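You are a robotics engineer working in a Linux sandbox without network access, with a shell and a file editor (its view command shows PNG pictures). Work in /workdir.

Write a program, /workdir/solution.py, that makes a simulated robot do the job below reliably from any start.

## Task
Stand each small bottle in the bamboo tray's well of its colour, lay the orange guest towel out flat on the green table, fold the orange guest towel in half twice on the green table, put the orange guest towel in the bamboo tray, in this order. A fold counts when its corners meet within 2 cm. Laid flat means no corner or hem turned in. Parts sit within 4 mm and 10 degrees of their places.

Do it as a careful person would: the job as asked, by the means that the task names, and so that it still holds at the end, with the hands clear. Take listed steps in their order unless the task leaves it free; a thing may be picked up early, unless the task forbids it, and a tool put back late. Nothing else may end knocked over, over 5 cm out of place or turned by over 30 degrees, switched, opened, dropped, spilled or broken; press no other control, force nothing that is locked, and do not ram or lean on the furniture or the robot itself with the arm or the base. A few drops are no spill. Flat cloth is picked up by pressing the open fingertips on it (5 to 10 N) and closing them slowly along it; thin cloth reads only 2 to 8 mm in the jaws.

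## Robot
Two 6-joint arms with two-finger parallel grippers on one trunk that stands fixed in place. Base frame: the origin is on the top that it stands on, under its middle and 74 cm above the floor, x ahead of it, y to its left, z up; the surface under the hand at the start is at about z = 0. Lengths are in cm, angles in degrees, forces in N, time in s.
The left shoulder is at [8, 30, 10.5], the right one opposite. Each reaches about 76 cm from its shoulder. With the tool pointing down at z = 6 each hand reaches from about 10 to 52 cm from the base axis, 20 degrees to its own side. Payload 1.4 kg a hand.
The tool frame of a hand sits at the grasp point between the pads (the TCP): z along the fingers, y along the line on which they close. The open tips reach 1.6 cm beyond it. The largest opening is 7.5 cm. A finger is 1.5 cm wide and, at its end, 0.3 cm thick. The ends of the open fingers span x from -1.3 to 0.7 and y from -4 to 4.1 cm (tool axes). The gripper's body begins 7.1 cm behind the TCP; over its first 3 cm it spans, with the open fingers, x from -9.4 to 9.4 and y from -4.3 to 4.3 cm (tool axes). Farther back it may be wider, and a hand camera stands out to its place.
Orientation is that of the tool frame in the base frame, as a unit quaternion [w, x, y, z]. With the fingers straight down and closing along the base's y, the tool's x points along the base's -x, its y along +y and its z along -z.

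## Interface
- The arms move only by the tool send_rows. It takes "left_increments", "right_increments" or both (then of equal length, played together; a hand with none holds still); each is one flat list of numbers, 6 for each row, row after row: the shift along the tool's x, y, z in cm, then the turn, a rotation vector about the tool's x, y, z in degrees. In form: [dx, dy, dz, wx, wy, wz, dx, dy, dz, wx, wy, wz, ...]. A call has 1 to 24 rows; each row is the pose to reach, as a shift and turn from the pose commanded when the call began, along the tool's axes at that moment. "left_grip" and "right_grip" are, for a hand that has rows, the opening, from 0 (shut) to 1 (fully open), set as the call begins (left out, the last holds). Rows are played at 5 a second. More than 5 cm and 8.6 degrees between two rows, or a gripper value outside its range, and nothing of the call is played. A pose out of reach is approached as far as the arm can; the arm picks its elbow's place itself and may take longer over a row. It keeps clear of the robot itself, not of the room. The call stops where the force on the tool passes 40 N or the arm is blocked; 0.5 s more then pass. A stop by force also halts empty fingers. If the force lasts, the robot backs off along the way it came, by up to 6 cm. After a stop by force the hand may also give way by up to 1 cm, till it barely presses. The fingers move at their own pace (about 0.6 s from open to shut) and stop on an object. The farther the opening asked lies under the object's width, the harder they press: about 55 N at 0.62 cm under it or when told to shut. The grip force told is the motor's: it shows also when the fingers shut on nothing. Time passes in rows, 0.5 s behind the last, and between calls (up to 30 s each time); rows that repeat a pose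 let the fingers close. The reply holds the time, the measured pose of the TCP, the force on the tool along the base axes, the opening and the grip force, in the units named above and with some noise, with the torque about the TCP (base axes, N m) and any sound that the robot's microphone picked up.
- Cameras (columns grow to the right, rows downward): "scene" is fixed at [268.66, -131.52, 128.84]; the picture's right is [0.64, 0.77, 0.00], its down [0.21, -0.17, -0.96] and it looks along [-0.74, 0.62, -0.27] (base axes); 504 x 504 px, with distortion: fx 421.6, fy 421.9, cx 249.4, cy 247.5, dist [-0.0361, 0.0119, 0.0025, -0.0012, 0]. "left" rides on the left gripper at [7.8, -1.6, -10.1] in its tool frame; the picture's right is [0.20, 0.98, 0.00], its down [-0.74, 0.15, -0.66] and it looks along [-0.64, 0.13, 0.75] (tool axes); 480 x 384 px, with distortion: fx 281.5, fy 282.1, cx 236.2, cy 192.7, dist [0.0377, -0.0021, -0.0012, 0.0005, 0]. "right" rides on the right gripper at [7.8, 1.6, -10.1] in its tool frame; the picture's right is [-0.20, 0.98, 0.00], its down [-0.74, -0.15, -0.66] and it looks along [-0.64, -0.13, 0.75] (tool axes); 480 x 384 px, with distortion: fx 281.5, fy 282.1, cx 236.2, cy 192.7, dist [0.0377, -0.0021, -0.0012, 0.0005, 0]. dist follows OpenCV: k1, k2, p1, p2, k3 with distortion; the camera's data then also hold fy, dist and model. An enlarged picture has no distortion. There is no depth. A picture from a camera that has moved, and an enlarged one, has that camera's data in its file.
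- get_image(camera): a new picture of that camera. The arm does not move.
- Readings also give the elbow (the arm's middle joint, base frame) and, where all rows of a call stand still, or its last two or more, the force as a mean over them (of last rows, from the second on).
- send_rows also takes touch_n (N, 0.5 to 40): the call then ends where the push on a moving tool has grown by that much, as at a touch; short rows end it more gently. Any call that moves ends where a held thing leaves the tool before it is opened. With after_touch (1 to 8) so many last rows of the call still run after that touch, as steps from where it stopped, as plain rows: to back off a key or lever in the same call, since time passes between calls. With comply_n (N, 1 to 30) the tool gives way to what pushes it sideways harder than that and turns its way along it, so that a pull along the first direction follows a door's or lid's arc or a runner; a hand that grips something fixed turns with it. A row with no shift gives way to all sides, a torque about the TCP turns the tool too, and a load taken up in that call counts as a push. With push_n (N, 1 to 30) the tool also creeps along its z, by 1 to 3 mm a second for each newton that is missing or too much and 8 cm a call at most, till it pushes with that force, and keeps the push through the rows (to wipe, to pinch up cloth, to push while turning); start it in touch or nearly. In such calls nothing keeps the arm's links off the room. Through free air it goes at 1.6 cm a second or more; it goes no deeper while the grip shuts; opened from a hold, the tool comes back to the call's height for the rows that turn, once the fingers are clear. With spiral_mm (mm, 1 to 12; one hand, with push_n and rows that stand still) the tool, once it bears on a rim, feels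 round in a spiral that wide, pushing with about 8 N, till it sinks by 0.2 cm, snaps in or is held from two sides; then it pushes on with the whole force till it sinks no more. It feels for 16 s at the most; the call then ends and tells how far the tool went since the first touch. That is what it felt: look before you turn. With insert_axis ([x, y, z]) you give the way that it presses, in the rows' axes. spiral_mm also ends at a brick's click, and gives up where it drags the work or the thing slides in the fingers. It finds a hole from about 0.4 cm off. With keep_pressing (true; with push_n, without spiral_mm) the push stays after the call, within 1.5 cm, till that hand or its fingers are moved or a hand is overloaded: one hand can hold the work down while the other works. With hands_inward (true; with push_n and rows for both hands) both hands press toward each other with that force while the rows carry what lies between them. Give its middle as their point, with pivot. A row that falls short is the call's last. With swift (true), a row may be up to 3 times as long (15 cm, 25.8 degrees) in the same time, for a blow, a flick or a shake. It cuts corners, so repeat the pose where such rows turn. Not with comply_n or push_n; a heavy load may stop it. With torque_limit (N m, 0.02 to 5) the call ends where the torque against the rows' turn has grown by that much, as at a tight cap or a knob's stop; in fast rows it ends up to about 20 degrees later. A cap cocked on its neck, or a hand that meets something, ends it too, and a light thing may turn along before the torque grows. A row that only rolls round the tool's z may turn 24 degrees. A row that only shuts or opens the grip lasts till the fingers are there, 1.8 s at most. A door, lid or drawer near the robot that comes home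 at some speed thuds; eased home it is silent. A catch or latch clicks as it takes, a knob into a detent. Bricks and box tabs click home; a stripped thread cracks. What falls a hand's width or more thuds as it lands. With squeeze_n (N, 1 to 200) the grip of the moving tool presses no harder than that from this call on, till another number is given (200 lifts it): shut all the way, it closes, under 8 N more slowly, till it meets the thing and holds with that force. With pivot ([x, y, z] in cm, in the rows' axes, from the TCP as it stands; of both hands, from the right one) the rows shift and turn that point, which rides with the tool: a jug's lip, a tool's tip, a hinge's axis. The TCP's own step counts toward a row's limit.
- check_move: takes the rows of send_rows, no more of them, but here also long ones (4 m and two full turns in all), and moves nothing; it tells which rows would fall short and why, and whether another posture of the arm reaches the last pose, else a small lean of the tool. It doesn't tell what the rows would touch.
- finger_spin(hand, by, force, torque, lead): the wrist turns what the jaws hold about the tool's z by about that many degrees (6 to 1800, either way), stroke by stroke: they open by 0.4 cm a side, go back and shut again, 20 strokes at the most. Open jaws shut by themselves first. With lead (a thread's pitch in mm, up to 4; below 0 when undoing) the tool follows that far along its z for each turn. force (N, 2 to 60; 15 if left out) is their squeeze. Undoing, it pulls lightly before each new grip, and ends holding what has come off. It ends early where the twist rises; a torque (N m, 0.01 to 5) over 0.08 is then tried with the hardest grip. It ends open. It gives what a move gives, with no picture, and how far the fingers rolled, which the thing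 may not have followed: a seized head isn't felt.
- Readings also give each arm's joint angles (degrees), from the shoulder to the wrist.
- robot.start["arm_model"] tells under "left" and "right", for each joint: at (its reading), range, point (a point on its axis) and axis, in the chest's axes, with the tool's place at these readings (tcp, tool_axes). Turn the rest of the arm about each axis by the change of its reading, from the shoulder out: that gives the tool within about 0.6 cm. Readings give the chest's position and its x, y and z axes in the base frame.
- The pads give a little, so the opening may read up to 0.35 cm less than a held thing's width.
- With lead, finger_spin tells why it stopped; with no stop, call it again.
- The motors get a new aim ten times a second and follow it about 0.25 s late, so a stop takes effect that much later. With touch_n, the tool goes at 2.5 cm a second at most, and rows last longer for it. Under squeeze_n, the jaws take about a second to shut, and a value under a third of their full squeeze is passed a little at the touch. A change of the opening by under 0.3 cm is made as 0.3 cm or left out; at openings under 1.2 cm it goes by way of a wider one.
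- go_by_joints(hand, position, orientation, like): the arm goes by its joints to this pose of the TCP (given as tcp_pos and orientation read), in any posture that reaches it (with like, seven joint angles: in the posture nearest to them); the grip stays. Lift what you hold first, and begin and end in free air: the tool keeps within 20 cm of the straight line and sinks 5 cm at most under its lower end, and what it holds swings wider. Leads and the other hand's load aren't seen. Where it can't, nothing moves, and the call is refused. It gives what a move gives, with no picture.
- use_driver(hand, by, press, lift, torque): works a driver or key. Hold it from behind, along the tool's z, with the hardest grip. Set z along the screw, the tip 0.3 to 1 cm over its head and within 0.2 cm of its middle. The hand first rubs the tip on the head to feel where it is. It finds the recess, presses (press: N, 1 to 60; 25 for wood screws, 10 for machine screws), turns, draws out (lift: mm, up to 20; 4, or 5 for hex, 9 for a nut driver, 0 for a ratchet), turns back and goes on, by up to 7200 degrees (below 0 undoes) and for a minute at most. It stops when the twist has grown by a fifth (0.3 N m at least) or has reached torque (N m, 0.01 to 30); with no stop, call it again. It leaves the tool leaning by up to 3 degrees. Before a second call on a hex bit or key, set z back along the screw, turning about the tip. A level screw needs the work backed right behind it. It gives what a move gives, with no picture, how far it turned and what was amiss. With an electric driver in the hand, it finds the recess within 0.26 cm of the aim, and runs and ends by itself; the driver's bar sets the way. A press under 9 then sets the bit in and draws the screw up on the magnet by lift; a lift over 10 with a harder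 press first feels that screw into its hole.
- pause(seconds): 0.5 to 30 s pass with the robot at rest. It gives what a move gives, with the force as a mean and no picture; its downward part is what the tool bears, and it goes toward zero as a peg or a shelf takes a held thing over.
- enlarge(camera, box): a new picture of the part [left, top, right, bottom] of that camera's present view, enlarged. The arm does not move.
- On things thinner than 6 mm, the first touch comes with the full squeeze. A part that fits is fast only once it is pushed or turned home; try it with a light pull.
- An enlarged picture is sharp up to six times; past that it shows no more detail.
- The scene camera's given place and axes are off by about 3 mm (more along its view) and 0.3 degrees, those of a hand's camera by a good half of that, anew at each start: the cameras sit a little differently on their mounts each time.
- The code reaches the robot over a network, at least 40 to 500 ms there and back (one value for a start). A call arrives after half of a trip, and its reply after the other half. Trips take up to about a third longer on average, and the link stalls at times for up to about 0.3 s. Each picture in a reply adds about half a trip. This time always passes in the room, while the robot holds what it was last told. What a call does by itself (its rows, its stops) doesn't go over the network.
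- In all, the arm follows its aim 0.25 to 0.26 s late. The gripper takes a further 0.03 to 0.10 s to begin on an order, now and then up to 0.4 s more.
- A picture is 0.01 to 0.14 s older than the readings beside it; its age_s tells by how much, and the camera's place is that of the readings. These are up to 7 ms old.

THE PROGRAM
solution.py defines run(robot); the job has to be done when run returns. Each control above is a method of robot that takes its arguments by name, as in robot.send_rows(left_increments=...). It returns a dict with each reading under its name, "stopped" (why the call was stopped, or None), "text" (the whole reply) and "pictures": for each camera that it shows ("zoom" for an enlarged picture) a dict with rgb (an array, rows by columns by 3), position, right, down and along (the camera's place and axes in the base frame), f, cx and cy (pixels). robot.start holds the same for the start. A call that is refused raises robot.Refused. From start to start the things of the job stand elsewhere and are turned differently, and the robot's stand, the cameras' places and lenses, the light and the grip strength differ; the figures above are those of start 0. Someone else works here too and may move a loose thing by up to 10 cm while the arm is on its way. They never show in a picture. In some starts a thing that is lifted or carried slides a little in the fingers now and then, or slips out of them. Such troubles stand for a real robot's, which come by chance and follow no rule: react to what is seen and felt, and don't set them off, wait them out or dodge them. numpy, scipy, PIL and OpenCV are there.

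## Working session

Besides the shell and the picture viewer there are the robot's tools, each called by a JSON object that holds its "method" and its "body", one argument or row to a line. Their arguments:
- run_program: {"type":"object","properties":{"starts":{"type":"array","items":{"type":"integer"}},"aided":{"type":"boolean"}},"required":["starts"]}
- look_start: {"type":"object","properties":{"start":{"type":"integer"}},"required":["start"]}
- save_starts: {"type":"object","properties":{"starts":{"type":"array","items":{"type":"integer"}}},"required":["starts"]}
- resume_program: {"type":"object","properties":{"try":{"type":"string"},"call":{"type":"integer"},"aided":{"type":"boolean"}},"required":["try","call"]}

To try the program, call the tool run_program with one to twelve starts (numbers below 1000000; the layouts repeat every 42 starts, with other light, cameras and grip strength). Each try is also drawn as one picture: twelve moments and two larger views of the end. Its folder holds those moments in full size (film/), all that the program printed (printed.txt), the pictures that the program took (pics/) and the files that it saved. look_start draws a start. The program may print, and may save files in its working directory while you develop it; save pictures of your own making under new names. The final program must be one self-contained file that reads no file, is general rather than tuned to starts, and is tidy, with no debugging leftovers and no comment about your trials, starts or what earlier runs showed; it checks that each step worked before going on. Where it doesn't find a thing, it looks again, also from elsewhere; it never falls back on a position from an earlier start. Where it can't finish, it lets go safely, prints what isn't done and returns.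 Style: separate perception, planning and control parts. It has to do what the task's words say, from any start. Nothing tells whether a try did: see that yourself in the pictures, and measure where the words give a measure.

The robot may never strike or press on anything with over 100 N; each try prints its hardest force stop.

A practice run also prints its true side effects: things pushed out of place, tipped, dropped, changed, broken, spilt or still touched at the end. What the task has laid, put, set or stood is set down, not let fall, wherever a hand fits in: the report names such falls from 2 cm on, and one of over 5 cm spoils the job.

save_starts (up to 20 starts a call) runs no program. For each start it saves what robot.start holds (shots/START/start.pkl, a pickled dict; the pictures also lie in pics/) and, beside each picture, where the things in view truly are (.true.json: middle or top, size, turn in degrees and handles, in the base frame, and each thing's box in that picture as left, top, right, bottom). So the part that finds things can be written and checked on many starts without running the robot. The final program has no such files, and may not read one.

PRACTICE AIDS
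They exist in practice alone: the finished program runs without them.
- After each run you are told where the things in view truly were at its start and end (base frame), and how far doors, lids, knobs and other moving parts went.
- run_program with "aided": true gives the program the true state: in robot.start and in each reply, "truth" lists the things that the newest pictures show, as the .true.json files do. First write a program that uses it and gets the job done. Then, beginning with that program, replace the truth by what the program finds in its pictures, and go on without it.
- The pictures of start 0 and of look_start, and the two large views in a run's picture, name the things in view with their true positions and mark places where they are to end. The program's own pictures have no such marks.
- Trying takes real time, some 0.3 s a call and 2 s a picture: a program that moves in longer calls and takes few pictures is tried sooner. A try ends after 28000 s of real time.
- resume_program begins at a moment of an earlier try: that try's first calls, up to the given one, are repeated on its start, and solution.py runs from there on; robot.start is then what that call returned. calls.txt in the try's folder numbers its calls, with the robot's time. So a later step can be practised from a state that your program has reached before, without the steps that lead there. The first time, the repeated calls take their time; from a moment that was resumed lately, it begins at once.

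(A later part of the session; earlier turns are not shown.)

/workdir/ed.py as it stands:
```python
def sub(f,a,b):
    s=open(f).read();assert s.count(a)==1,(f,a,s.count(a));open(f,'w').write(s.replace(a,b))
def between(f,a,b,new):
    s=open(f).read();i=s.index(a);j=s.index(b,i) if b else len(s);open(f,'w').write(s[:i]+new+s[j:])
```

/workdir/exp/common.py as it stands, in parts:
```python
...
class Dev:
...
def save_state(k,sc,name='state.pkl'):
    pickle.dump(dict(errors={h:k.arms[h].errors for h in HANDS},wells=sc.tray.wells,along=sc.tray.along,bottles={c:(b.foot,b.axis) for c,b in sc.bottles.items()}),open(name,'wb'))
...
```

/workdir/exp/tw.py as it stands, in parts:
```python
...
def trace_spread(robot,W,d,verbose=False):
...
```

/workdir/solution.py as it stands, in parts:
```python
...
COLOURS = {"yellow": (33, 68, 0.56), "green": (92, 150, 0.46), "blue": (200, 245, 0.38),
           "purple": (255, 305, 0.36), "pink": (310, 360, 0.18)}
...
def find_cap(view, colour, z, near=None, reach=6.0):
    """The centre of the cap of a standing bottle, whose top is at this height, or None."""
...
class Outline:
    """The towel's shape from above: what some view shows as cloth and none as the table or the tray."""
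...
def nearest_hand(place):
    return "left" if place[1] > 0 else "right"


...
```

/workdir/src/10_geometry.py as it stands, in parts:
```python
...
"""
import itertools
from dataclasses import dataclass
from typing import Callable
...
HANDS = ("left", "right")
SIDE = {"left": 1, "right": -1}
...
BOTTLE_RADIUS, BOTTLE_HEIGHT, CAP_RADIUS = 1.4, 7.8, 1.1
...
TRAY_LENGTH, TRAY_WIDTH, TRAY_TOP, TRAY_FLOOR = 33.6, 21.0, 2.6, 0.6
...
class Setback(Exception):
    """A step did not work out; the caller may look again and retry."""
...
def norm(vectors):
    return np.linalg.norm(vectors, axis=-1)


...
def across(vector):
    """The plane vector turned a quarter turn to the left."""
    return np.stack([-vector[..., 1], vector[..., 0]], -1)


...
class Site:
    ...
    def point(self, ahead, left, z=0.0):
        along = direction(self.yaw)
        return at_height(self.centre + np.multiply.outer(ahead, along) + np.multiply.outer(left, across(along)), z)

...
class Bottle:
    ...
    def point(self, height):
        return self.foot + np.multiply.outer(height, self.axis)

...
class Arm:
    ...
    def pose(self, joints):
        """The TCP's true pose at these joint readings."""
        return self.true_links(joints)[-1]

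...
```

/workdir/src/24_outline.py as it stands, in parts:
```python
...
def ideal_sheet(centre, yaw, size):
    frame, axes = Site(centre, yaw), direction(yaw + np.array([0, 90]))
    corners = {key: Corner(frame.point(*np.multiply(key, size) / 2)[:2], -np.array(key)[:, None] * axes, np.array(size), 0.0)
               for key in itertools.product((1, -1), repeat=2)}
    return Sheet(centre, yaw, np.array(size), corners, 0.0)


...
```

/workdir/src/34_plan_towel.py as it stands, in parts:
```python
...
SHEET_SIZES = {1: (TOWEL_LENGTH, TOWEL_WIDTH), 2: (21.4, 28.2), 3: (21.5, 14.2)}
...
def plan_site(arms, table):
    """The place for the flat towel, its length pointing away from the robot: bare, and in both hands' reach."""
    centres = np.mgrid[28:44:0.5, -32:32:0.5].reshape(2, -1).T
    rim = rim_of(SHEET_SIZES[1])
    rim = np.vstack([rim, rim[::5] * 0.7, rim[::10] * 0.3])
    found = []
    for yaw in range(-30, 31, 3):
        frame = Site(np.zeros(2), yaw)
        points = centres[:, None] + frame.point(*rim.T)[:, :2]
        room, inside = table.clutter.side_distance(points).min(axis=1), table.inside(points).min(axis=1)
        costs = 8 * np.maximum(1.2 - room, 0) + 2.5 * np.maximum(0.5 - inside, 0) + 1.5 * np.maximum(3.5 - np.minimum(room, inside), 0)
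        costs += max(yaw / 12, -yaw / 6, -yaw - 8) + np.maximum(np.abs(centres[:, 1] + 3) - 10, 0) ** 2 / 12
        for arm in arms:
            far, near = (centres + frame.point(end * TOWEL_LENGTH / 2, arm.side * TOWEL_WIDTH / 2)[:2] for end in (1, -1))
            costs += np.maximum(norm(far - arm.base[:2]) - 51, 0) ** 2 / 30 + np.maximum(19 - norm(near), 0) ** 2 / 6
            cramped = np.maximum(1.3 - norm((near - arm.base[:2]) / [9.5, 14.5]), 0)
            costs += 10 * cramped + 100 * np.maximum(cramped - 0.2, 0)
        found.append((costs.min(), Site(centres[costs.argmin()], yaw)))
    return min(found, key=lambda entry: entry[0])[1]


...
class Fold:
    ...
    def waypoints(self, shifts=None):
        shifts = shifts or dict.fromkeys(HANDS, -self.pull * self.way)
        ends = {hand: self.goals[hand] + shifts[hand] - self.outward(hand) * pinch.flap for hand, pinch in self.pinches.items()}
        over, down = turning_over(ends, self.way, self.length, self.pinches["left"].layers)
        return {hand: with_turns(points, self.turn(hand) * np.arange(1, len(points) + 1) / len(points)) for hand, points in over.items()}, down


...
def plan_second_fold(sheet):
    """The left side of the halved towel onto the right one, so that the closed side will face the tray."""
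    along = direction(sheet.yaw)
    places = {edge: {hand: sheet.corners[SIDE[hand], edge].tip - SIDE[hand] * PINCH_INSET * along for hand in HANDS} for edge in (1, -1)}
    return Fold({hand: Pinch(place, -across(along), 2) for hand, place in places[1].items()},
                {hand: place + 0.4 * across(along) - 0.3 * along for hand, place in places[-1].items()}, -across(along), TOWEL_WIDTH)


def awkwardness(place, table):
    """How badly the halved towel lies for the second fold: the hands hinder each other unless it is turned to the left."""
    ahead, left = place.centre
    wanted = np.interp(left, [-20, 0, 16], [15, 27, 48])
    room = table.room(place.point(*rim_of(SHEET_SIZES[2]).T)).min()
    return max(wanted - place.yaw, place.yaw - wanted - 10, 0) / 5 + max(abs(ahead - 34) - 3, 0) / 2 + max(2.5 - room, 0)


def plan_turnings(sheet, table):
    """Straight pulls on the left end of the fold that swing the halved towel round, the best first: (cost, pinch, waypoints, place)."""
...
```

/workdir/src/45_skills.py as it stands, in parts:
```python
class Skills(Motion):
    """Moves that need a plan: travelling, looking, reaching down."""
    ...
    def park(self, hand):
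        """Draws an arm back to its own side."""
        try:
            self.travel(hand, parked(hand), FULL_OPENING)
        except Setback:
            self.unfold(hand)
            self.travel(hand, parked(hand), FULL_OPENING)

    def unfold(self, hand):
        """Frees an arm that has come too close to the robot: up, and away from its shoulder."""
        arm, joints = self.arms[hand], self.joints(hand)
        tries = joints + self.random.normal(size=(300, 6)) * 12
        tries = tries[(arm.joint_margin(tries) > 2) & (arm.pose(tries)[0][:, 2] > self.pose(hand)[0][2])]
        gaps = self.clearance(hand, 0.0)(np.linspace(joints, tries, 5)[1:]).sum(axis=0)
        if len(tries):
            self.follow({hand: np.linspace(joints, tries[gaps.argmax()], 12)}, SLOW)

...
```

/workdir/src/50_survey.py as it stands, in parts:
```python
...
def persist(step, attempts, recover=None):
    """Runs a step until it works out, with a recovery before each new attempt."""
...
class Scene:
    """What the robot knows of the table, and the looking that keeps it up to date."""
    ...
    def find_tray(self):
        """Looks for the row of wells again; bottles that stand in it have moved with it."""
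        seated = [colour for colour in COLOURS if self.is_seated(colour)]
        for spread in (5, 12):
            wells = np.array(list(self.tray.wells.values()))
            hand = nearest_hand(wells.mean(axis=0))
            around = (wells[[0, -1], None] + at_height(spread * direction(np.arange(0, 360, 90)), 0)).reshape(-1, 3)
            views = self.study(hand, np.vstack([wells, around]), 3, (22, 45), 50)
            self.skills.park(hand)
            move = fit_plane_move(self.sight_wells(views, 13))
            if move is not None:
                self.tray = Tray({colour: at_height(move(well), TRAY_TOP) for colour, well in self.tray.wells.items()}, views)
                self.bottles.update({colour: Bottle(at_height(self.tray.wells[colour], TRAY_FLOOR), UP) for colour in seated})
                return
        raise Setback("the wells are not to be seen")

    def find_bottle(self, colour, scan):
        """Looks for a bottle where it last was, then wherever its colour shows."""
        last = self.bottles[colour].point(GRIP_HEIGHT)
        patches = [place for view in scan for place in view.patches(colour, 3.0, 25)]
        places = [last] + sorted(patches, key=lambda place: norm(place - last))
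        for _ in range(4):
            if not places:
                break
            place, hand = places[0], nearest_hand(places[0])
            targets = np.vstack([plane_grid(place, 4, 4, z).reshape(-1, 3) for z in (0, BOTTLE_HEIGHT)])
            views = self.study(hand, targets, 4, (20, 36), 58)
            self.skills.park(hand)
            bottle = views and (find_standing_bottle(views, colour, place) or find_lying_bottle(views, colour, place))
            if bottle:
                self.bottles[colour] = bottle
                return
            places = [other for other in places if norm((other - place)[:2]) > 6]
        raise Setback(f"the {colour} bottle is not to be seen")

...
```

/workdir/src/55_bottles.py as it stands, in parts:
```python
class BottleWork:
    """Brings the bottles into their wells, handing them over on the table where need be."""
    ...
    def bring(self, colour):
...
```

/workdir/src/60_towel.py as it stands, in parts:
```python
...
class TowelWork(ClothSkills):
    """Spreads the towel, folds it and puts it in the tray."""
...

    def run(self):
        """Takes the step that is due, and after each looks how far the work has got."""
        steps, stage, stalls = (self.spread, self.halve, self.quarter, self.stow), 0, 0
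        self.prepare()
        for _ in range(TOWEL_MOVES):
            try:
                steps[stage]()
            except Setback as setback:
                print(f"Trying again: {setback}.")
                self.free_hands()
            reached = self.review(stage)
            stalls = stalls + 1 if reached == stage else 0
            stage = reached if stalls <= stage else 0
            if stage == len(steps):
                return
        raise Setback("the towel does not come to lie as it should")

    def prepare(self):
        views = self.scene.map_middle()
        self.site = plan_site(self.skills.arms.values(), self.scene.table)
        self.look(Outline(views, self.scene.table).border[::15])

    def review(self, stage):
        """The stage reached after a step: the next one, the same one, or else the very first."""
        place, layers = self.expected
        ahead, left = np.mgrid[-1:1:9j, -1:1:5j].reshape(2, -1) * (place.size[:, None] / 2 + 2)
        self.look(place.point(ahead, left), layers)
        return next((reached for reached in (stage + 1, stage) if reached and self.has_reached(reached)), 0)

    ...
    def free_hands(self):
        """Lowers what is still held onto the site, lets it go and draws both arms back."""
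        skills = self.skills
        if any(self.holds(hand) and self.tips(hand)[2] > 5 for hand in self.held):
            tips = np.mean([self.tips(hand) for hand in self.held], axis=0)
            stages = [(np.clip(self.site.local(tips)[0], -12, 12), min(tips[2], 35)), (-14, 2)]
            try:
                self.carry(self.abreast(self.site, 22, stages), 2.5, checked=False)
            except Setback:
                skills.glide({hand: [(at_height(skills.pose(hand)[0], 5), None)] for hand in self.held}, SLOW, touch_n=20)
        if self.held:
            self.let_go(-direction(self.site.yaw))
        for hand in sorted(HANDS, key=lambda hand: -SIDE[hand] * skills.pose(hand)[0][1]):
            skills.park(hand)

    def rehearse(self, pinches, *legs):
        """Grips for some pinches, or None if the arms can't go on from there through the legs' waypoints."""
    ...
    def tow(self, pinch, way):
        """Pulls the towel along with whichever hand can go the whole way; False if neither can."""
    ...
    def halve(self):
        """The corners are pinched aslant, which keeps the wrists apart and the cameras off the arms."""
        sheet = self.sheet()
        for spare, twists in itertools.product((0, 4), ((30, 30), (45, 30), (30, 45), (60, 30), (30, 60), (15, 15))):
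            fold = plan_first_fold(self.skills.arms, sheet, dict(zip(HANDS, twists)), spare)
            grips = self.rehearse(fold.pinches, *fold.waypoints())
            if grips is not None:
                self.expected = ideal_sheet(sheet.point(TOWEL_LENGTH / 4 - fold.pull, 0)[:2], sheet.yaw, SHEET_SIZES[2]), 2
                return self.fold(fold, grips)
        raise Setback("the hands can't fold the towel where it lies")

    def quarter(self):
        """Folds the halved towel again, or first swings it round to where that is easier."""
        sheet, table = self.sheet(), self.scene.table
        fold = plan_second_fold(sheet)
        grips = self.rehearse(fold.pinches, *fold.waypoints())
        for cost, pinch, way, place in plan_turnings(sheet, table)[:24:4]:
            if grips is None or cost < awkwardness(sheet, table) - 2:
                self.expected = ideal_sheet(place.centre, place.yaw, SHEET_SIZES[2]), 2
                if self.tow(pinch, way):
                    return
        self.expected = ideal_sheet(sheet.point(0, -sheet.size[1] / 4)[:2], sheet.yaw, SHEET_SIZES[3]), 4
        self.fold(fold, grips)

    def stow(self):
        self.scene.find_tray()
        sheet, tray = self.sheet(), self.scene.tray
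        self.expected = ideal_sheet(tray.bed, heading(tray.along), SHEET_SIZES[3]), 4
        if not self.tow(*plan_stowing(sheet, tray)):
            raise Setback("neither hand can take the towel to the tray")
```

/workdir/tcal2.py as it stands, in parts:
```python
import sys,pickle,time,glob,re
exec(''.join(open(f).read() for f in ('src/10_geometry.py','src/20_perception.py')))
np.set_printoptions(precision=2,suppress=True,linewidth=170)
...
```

```bash
cd /workdir; export OMP_NUM_THREADS=1; python3 - <<'E'
from ed import *
sub('src/34_plan_towel.py',"for yaw in range(-30, 31, 3):","for yaw in range(-9, 22, 3):")
sub('src/34_plan_towel.py',"costs += max(yaw / 12, -yaw / 6, -yaw - 8) + ","costs += max(yaw / 12, -yaw / 6) + ")
between('src/60_towel.py',"    def quarter(self):","    def stow(self):",'''    def rehearse_fold(self, fold):
        return self.rehearse(fold.pinches, *fold.waypoints())

    def quarter(self):
        """Folds the halved towel again, or first swings it round to where that is easier."""
        sheet, table = self.sheet(), self.scene.table
        fold = plan_second_fold(sheet)
        grips, tried = self.rehearse_fold(fold), []
        for cost, pinch, way, place in plan_turnings(sheet, table):
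            if len(tried) > 15 or grips is not None and cost > awkwardness(sheet, table) - 2:
                break
            if all(norm(place.centre - other.centre) + abs(place.yaw - other.yaw) / 4 > 2 for other in tried):
                tried.append(place)
                self.expected = ideal_sheet(place.centre, place.yaw, SHEET_SIZES[2]), 2
                if self.rehearse_fold(plan_second_fold(self.expected[0])) is not None and self.tow(pinch, way):
                    return
        self.expected = ideal_sheet(sheet.point(0, -sheet.size[1] / 4)[:2], sheet.yaw, SHEET_SIZES[3]), 4
        self.fold(fold, grips)

''')
sub('src/60_towel.py',"grips = self.rehearse(fold.pinches, *fold.waypoints())\n            if grips is not None:\n                self.expected = ideal_sheet(sheet.point(TOWEL","grips = self.rehearse_fold(fold)\n            if grips is not None:\n                self.expected = ideal_sheet(sheet.point(TOWEL")
sub('src/34_plan_towel.py',"max(abs(ahead - 34) - 3, 0) / 2","max(abs(ahead - 32.5) - 2.5, 0) / 2")
E
(python3 t40.py 'range(0,42,2)' > /tmp/a.txt &  python3 t40.py 'range(1,42,2)' > /tmp/b.txt; wait); sort -n /tmp/a.txt /tmp/b.txt
```

```text
0 [37.  -3.5] 0 [l-120/5 r120/9 >3/0] [38. -4.] 0 [l-90/9 >0] [32. -3.] 26 [l25/12 r27/15 >18/9] [35. -9.] 26 [l26/16 >1] [36. 31.] 23 5s
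1 [36.5 -2.5] 0 [l-120/9 r120/5 >3/0] [38. -2.] 0 [l-89/12 >0] [34. -3.] 25 [l25/9 r27/22 >23/8] [37. -9.] 25 [l25/16 >0] [40. 29.] 12 7s
2 [37.  -4.5] 0 [l-120/12 r120/3 >4/0] [38. -4.] 0 [l-90/8 >0] [35. -6.] 24 [l-156/12 r26/25 >20/17] [ 38. -12.] 24 [l24/16 >1] [45. 26.] 8 6s
3 [34.5  0. ] 0 [l-120/5 r120/9 >2/0] [39.  0.] 0 [l-90/8 >0] [32.  1.] 30 [l29/12 r30/15 >13/9] [35. -5.] 30 [l30/16 >0] [45. 35.] -5 6s
4 [32. -3.] -6 [l54/3 r114/5 >9/0] [37. -4.] -6 [l-96/8 >0] [32. -5.] 25 [l-155/9 r26/18 >16/15] [ 35. -11.] 25 [l25/16 >1] [36. 27.] -21 5s
5 [35.5  1.5] 0 [l-120/3 r120/12 >3/3] [40.  2.] 0 [l-90/8 >0] [32.  3.] 31 [l31/9 r33/18 >11/9] [35. -3.] 31 [l31/16 >0] [35. 35.] 7 6s
6 [34.5  0. ] 0 [l-120/5 r120/9 >2/0] [39.  0.] 0 [l-90/8 >0] [32.  1.] 30 [l29/9 r31/18 >13/9] [35. -5.] 30 [l30/16 >0] [39. 32.] -10 5s
7 [38. -7.] 0 [l-120/5 r120/5 >4/0] [36. -7.] 0 [l-90/8 >0] [32. -7.] 23 [l-157/8 r24/18 >20/16] [ 35. -14.] 23 [l23/16 >0] [41. 22.] -10 6s
8 [34.5  0. ] 0 [l-120/5 r120/9 >2/0] [39.  0.] 0 [l-90/8 >0] [36. -3.] 34 [l-146/8 r36/22 >19/14] [40. -9.] 34 [l34/16 >0] [36. 28.] 1 6s
9 [34.5  0. ] 0 [l-120/5 r120/9 >2/0] [39.  0.] 0 [l-90/8 >0] [32.  1.] 30 [l29/12 r30/15 >13/9] [35. -5.] 30 [l30/16 >0] [34. 35.] -3 6s
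10 [37.  -5.5] 0 [l-120/3 r120/9 >3/0] [37. -6.] 0 [l-90/8 >0] [34. -7.] 24 [l-156/9 r25/22 >20/17] [ 37. -13.] 24 [l24/16 >0] [38. 24.] -7 5s
11 [38.  8.] 0 [l-120/5 r120/5 >0/3] [37.  8.] 0 [l-90/8 >0] [31.  6.] 36 [l35/12 r37/15 >8/8] [35.  0.] 36 [l36/16 >1] [39. 44.] 18 5s
12 [34.5  0. ] 0 [l-120/5 r120/9 >2/0] [39.  0.] 0 [l-90/8 >0] [32.  1.] 30 [l29/12 r30/15 >13/9] [35. -5.] 30 [l30/16 >0] [33. 36.] -5 4s
13 [38. -7.] 0 [l-120/12 r120/5 >4/0] [36. -7.] 0 [l-90/8 >0] [30. -6.] 24 [l-156/8 r24/15 >16/15] [ 33. -13.] 24 [l24/16 >1] [41. 24.] -18 5s
14 [37. -5.] 0 [l-120/12 r120/3 >5/0] [38. -5.] 0 [l-90/9 >0] [36. -8.] 27 [l-153/15 r29/33 >24/16] [ 39. -14.] 27 [l27/16 >1] [45. 23.] 1 6s
15 [34.5  0. ] 0 [l-120/5 r120/9 >2/0] [39.  0.] 0 [l-90/8 >0] [32.  1.] 30 [l29/9 r31/18 >13/9] [35. -5.] 30 [l30/16 >0] [37. 33.] -17 6s
16 [38.  8.] 0 [l-120/5 r120/5 >0/3] [37.  8.] 0 [l-90/8 >0] [28.  9.] 31 [l31/8 r34/37 >8/6] [32.  3.] 31 [l31/16 >0] [34. 42.] -14 5s
17 [34.5  0. ] 0 [l-120/5 r120/9 >2/0] [39.  0.] 0 [l-90/9 >0] [34. -0.] 28 [l28/8 r29/25 >20/9] [37. -7.] 28 [l28/16 >0] [42. 31.] 1 7s
18 [34.5  0. ] 0 [l-120/5 r120/9 >2/0] [39.  0.] 0 [l-90/9 >0] [34. -0.] 28 [l27/9 r29/22 >20/9] [37. -7.] 28 [l28/16 >1] [38. 33.] 13 6s
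19 [34.5  0. ] 0 [l-120/5 r120/12 >2/0] [39.  0.] 0 [l-90/8 >0] [34. -0.] 28 [l27/9 r29/22 >20/9] [37. -7.] 28 [l28/16 >0] [33. 31.] 6 4s
20 [ 34.5 -18. ] 21 [l-99/16 r-39/12 >8/0] [ 37. -17.] 21 [l21/9 r22/22 >48/6] [ 40. -24.] 21 [l-158/23 >17] [35. 18.] -18 4s
21 [34.5  0. ] 0 [l-120/5 r120/9 >2/0] [39.  0.] 0 [l-90/8 >0] [35. -2.] 31 [l-149/9 r33/25 >16/13] [38. -8.] 31 [l31/16 >1] [46. 30.] 5 6s
22 [38.  -8.5] 0 [l-120/3 r-60/12 >6/5] [36. -8.] 0 [l-90/8 >0] [30. -8.] 24 [l-157/9 r24/15 >18/15] [ 33. -14.] 24 [l24/16 >0] [38. 22.] -17 5s
23 [32.  0.] 0 [l-120/3 r120/12 >3/0] [40.  0.] 0 [l-90/8 >0] [32.  1.] 30 [l29/9 r31/18 >14/9] [36. -5.] 30 [l30/16 >0] [37. 32.] -7 6s
24 [37.5 -6.5] 0 [l-120/3 r120/9 >4/0] [36. -6.] 0 [l-90/8 >0] [33. -8.] 24 [l-156/8 r25/22 >21/17] [ 36. -14.] 24 [l24/16 >0] [35. 24.] -12 5s
25 [34.5  0. ] 0 [l-120/5 r120/9 >2/0] [39.  0.] 0 [l-90/8 >0] [32.  1.] 30 [l29/9 r31/18 >13/9] [35. -5.] 30 [l30/16 >0] [38. 32.] -16 4s
26 [34. -1.] 0 [l-120/5 r120/9 >2/0] [39. -1.] 0 [l-90/9 >0] [35. -4.] 34 [l-146/8 r36/22 >19/14] [ 39. -10.] 34 [l34/16 >0] [39. 26.] 4 6s
27 [34.5  0. ] 0 [l-120/5 r120/9 >2/0] [39.  0.] 0 [l-90/8 >0] [32.  1.] 30 [l29/12 r30/15 >13/9] [35. -5.] 30 [l30/16 >0] [38. 39.] -9 5s
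28 [31.5 -1.5] 0 [l-120/16 r120/5 >4/0] [39. -2.] 0 [l-90/8 >0] [36. -5.] 34 [l-145/15 r37/33 >20/14] [ 40. -11.] 34 [l34/16 >0] [37. 24.] 2 5s
29 [38.  12.5] 0 [l60/12 r120/3 >4/5] [35. 12.] 0 [l-90/8 >0] [30.  9.] 39 [l39/12 r40/15 >7/8] [35.  3.] 39 [l39/16 >0] [34. 53.] 2 4s
30 [32.  0.] 0 [l-120/3 r120/12 >3/0] [40.  0.] 0 [l-90/8 >0] [32.  1.] 30 [l-150/12 r31/18 >10/12] [36. -5.] 30 [l30/16 >0] [41. 32.] 2 5s
31 [34.5  0. ] 0 [l-120/5 r120/9 >2/0] [39.  0.] 0 [l-90/9 >0] [35. -2.] 31 [l-149/8 r33/22 >15/14] [38. -8.] 31 [l31/16 >0] [44. 30.] 0 6s
32 [ 35.  -20.5] 15 [l-105/12 r-45/12 >9/0] [ 30. -22.] 15 [l14/12 r16/15 >49/5] [ 32. -29.] 15 [r15/16 >14] [32. 11.] -7 5s
33 [37.5 -7. ] 0 [l-120/5 r-60/3 >4/5] [36. -7.] 0 [l-90/8 >0] [33. -9.] 26 [l-153/9 r28/22 >22/17] [ 36. -15.] 26 [l26/16 >0] [34. 22.] -7 6s
34 [38.   7.5] 0 [l-120/5 r120/12 >0/4] [38.  8.] 0 [l-90/8 >0] [30.  7.] 36 [l36/9 r38/22 >7/7] [34.  1.] 36 [l36/16 >0] [35. 40.] -1 4s
35 [33.   0.5] 0 [l-120/3 r120/12 >3/1] [40.  0.] 0 [l-90/8 >0] [31.  2.] 33 [l33/12 r34/15 >10/9] [34. -4.] 33 [l33/16 >0] [39. 39.] 6 5s
36 [37.5 -6.5] 0 [l-120/3 r120/9 >4/0] [36. -6.] 0 [l-90/8 >0] [32. -7.] 23 [l-157/9 r24/18 >19/16] [ 35. -13.] 23 [l23/16 >0] [41. 23.] -9 7s
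37 [37.5  7. ] 0 [l60/3 r120/3 >7/3] [37.  7.] 0 [l-90/8 >0] [30.  6.] 34 [l33/12 r35/15 >8/8] [34.  1.] 34 [l34/16 >1] [35. 56.] 6 5s
38 [38.  7.] 0 [l-120/5 r120/12 >0/4] [38.  7.] 0 [l-90/8 >0] [30.  6.] 36 [l35/12 r37/15 >7/7] [34.  1.] 36 [l36/16 >0] [39. 45.] 11 5s
39 [38. 14.] 0 [l60/12 r120/3 >4/6] [34. 14.] 0 [l-90/8 >0] [30. 14.] 23 [l25/33 r26/37 >7/6] [33.  7.] 23 [l23/16 >1] [27. 58.] -12 5s
40 [34.5  0. ] 0 [l-120/5 r120/9 >2/0] [39.  0.] 0 [l-90/8 >0] [32.  1.] 30 [l29/12 r30/15 >13/9] [35. -5.] 30 [l30/16 >0] [41. 37.] 12 7s
41 [37.   5.5] 0 [l-120/3 r120/12 >0/4] [39.  6.] 0 [l-90/8 >0] [32.  5.] 34 [l33/12 r35/15 >9/9] [36. -1.] 34 [l34/16 >0] [32. 51.] 18 5s
```

```bash
cd /workdir; export OMP_NUM_THREADS=1; cat > src/70_main.py <<'E'


def run(robot):
    skills = Skills(robot)
    scene = Scene(skills)
    bottles, towel = BottleWork(skills, scene), TowelWork(skills, scene)
    steps = [("finding the wells and the bottles", lambda: persist(scene.survey, 3), skills.withdraw),
             ("standing the bottles in their wells", bottles.run, bottles.free_hands),
             ("laying the towel flat, folding it and putting it in the tray", towel.run, towel.free_hands),
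             ("the last check of the bottles", bottles.run, bottles.free_hands)]
    for index, (_, step, let_go) in enumerate(steps):
        try:
            step()
        except Setback as setback:
            with contextlib.suppress(Setback):
                let_go()
            print(f"Giving up: {setback}. Not done: " + "; ".join(name for name, _, _ in steps[index:]) + ".")
            return
    print("Done: the bottles stand in their wells and the folded towel lies in the tray.")
E
python3 - <<'E'
from ed import *
sub('src/10_geometry.py',"import itertools\n","import contextlib\nimport itertools\n")
sub('src/45_skills.py',"    def unfold(self, hand):",'''    def withdraw(self):
        """Parks both arms, first the one that is farther across."""
        for hand in sorted(HANDS, key=lambda hand: -SIDE[hand] * self.pose(hand)[0][1]):
            self.park(hand)

    def unfold(self, hand):''')
sub('src/60_towel.py',"""        for hand in sorted(HANDS, key=lambda hand: -SIDE[hand] * skills.pose(hand)[0][1]):
            skills.park(hand)
""","        skills.withdraw()\n")
sub('src/45_skills.py','"""Parks both arms, first the one that is farther across."""','"""Parks both arms, first the one that is nearer to its own side."""')
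sub('src/50_survey.py',"    def find_bottle(self, colour, scan):",'''    def check_wells(self):
        """Are all five bottles in their wells? One whose cap does not show there is looked for."""
        missing = set(COLOURS)
        for _ in range(2):
            views = self.find_tray()
            for view, colour in itertools.product(views, list(missing)):
                well = self.tray.wells[colour]
                cap = find_cap(view, colour, TRAY_FLOOR + BOTTLE_HEIGHT, well, 2.0)
                if cap is not None and norm((cap - well)[:2]) < 0.9:
                    missing.discard(colour)
            if not missing:
                return
        scan = self.scan()
        for colour in missing:
            self.find_bottle(colour, scan)

    def find_bottle(self, colour, scan):''')
sub('src/50_survey.py',"""for colour in seated})
                return
""","""for colour in seated})
                return views
""")
sub('src/50_survey.py','"""Are all five bottles in their wells? One whose cap does not show there is looked for."""','"""Looks for each bottle whose cap does not show over its well."""')
between('src/55_bottles.py',"    def run(self):",None,'''    def run(self):
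        scene = self.scene
        side = SIDE[nearest_hand(scene.tray.centre)]
        for _ in range(3):
            for colour in sorted(COLOURS, key=lambda colour: -side * scene.tray.wells[colour][1]):
                persist(lambda: self.bring(colour), 7, self.recover)
            persist(scene.check_wells, 2, self.skills.withdraw)
            if all(map(scene.is_seated, COLOURS)):
                return
        raise Setback("the bottles do not stay in their wells")
''')
between('src/60_towel.py',"        for _ in range(TOWEL_MOVES):","            stalls = stalls + 1",'''        for _ in range(TOWEL_MOVES):
            try:
                steps[stage]()
            except Setback as setback:
                print(f"Trying again: {setback}.")
                persist(self.free_hands, 2)
            reached = persist(lambda: self.review(stage), 3, self.search)
''')
sub('src/60_towel.py',"        self.prepare()\n","        persist(self.prepare, 3, self.skills.withdraw)\n")
sub('src/60_towel.py',"    def review(self, stage):",'''    def search(self):
        """Finds the towel where it was not expected."""
        self.skills.withdraw()
        place, layers = self.expected
        self.expected = Outline(self.scene.scan(), self.scene.table, layers).sheet(place.yaw), layers

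    def review(self, stage):''')
E
cat > exp/e26.py <<'E'
TOWEL_MOVES=13
@guarded
def run(robot):
    k=Skills(robot);sc=Scene(k);d=Dev(robot,k);B=BottleWork(k,sc);W=TowelWork(k,sc)
    persist(sc.survey,3);save_state(k,sc)
    B.run();print('bottles done',robot.n,k.readings['clock'],flush=True);save_state(k,sc)
    trace_spread(robot,W,d);W.run();B.run();print('DONE',robot.n,k.readings['clock'])
E
./build.sh exp/common.py exp/tw.py exp/e26.py; python3 -m pyflakes solution.py 2>/dev/null | head
```

```text
(no output)
```

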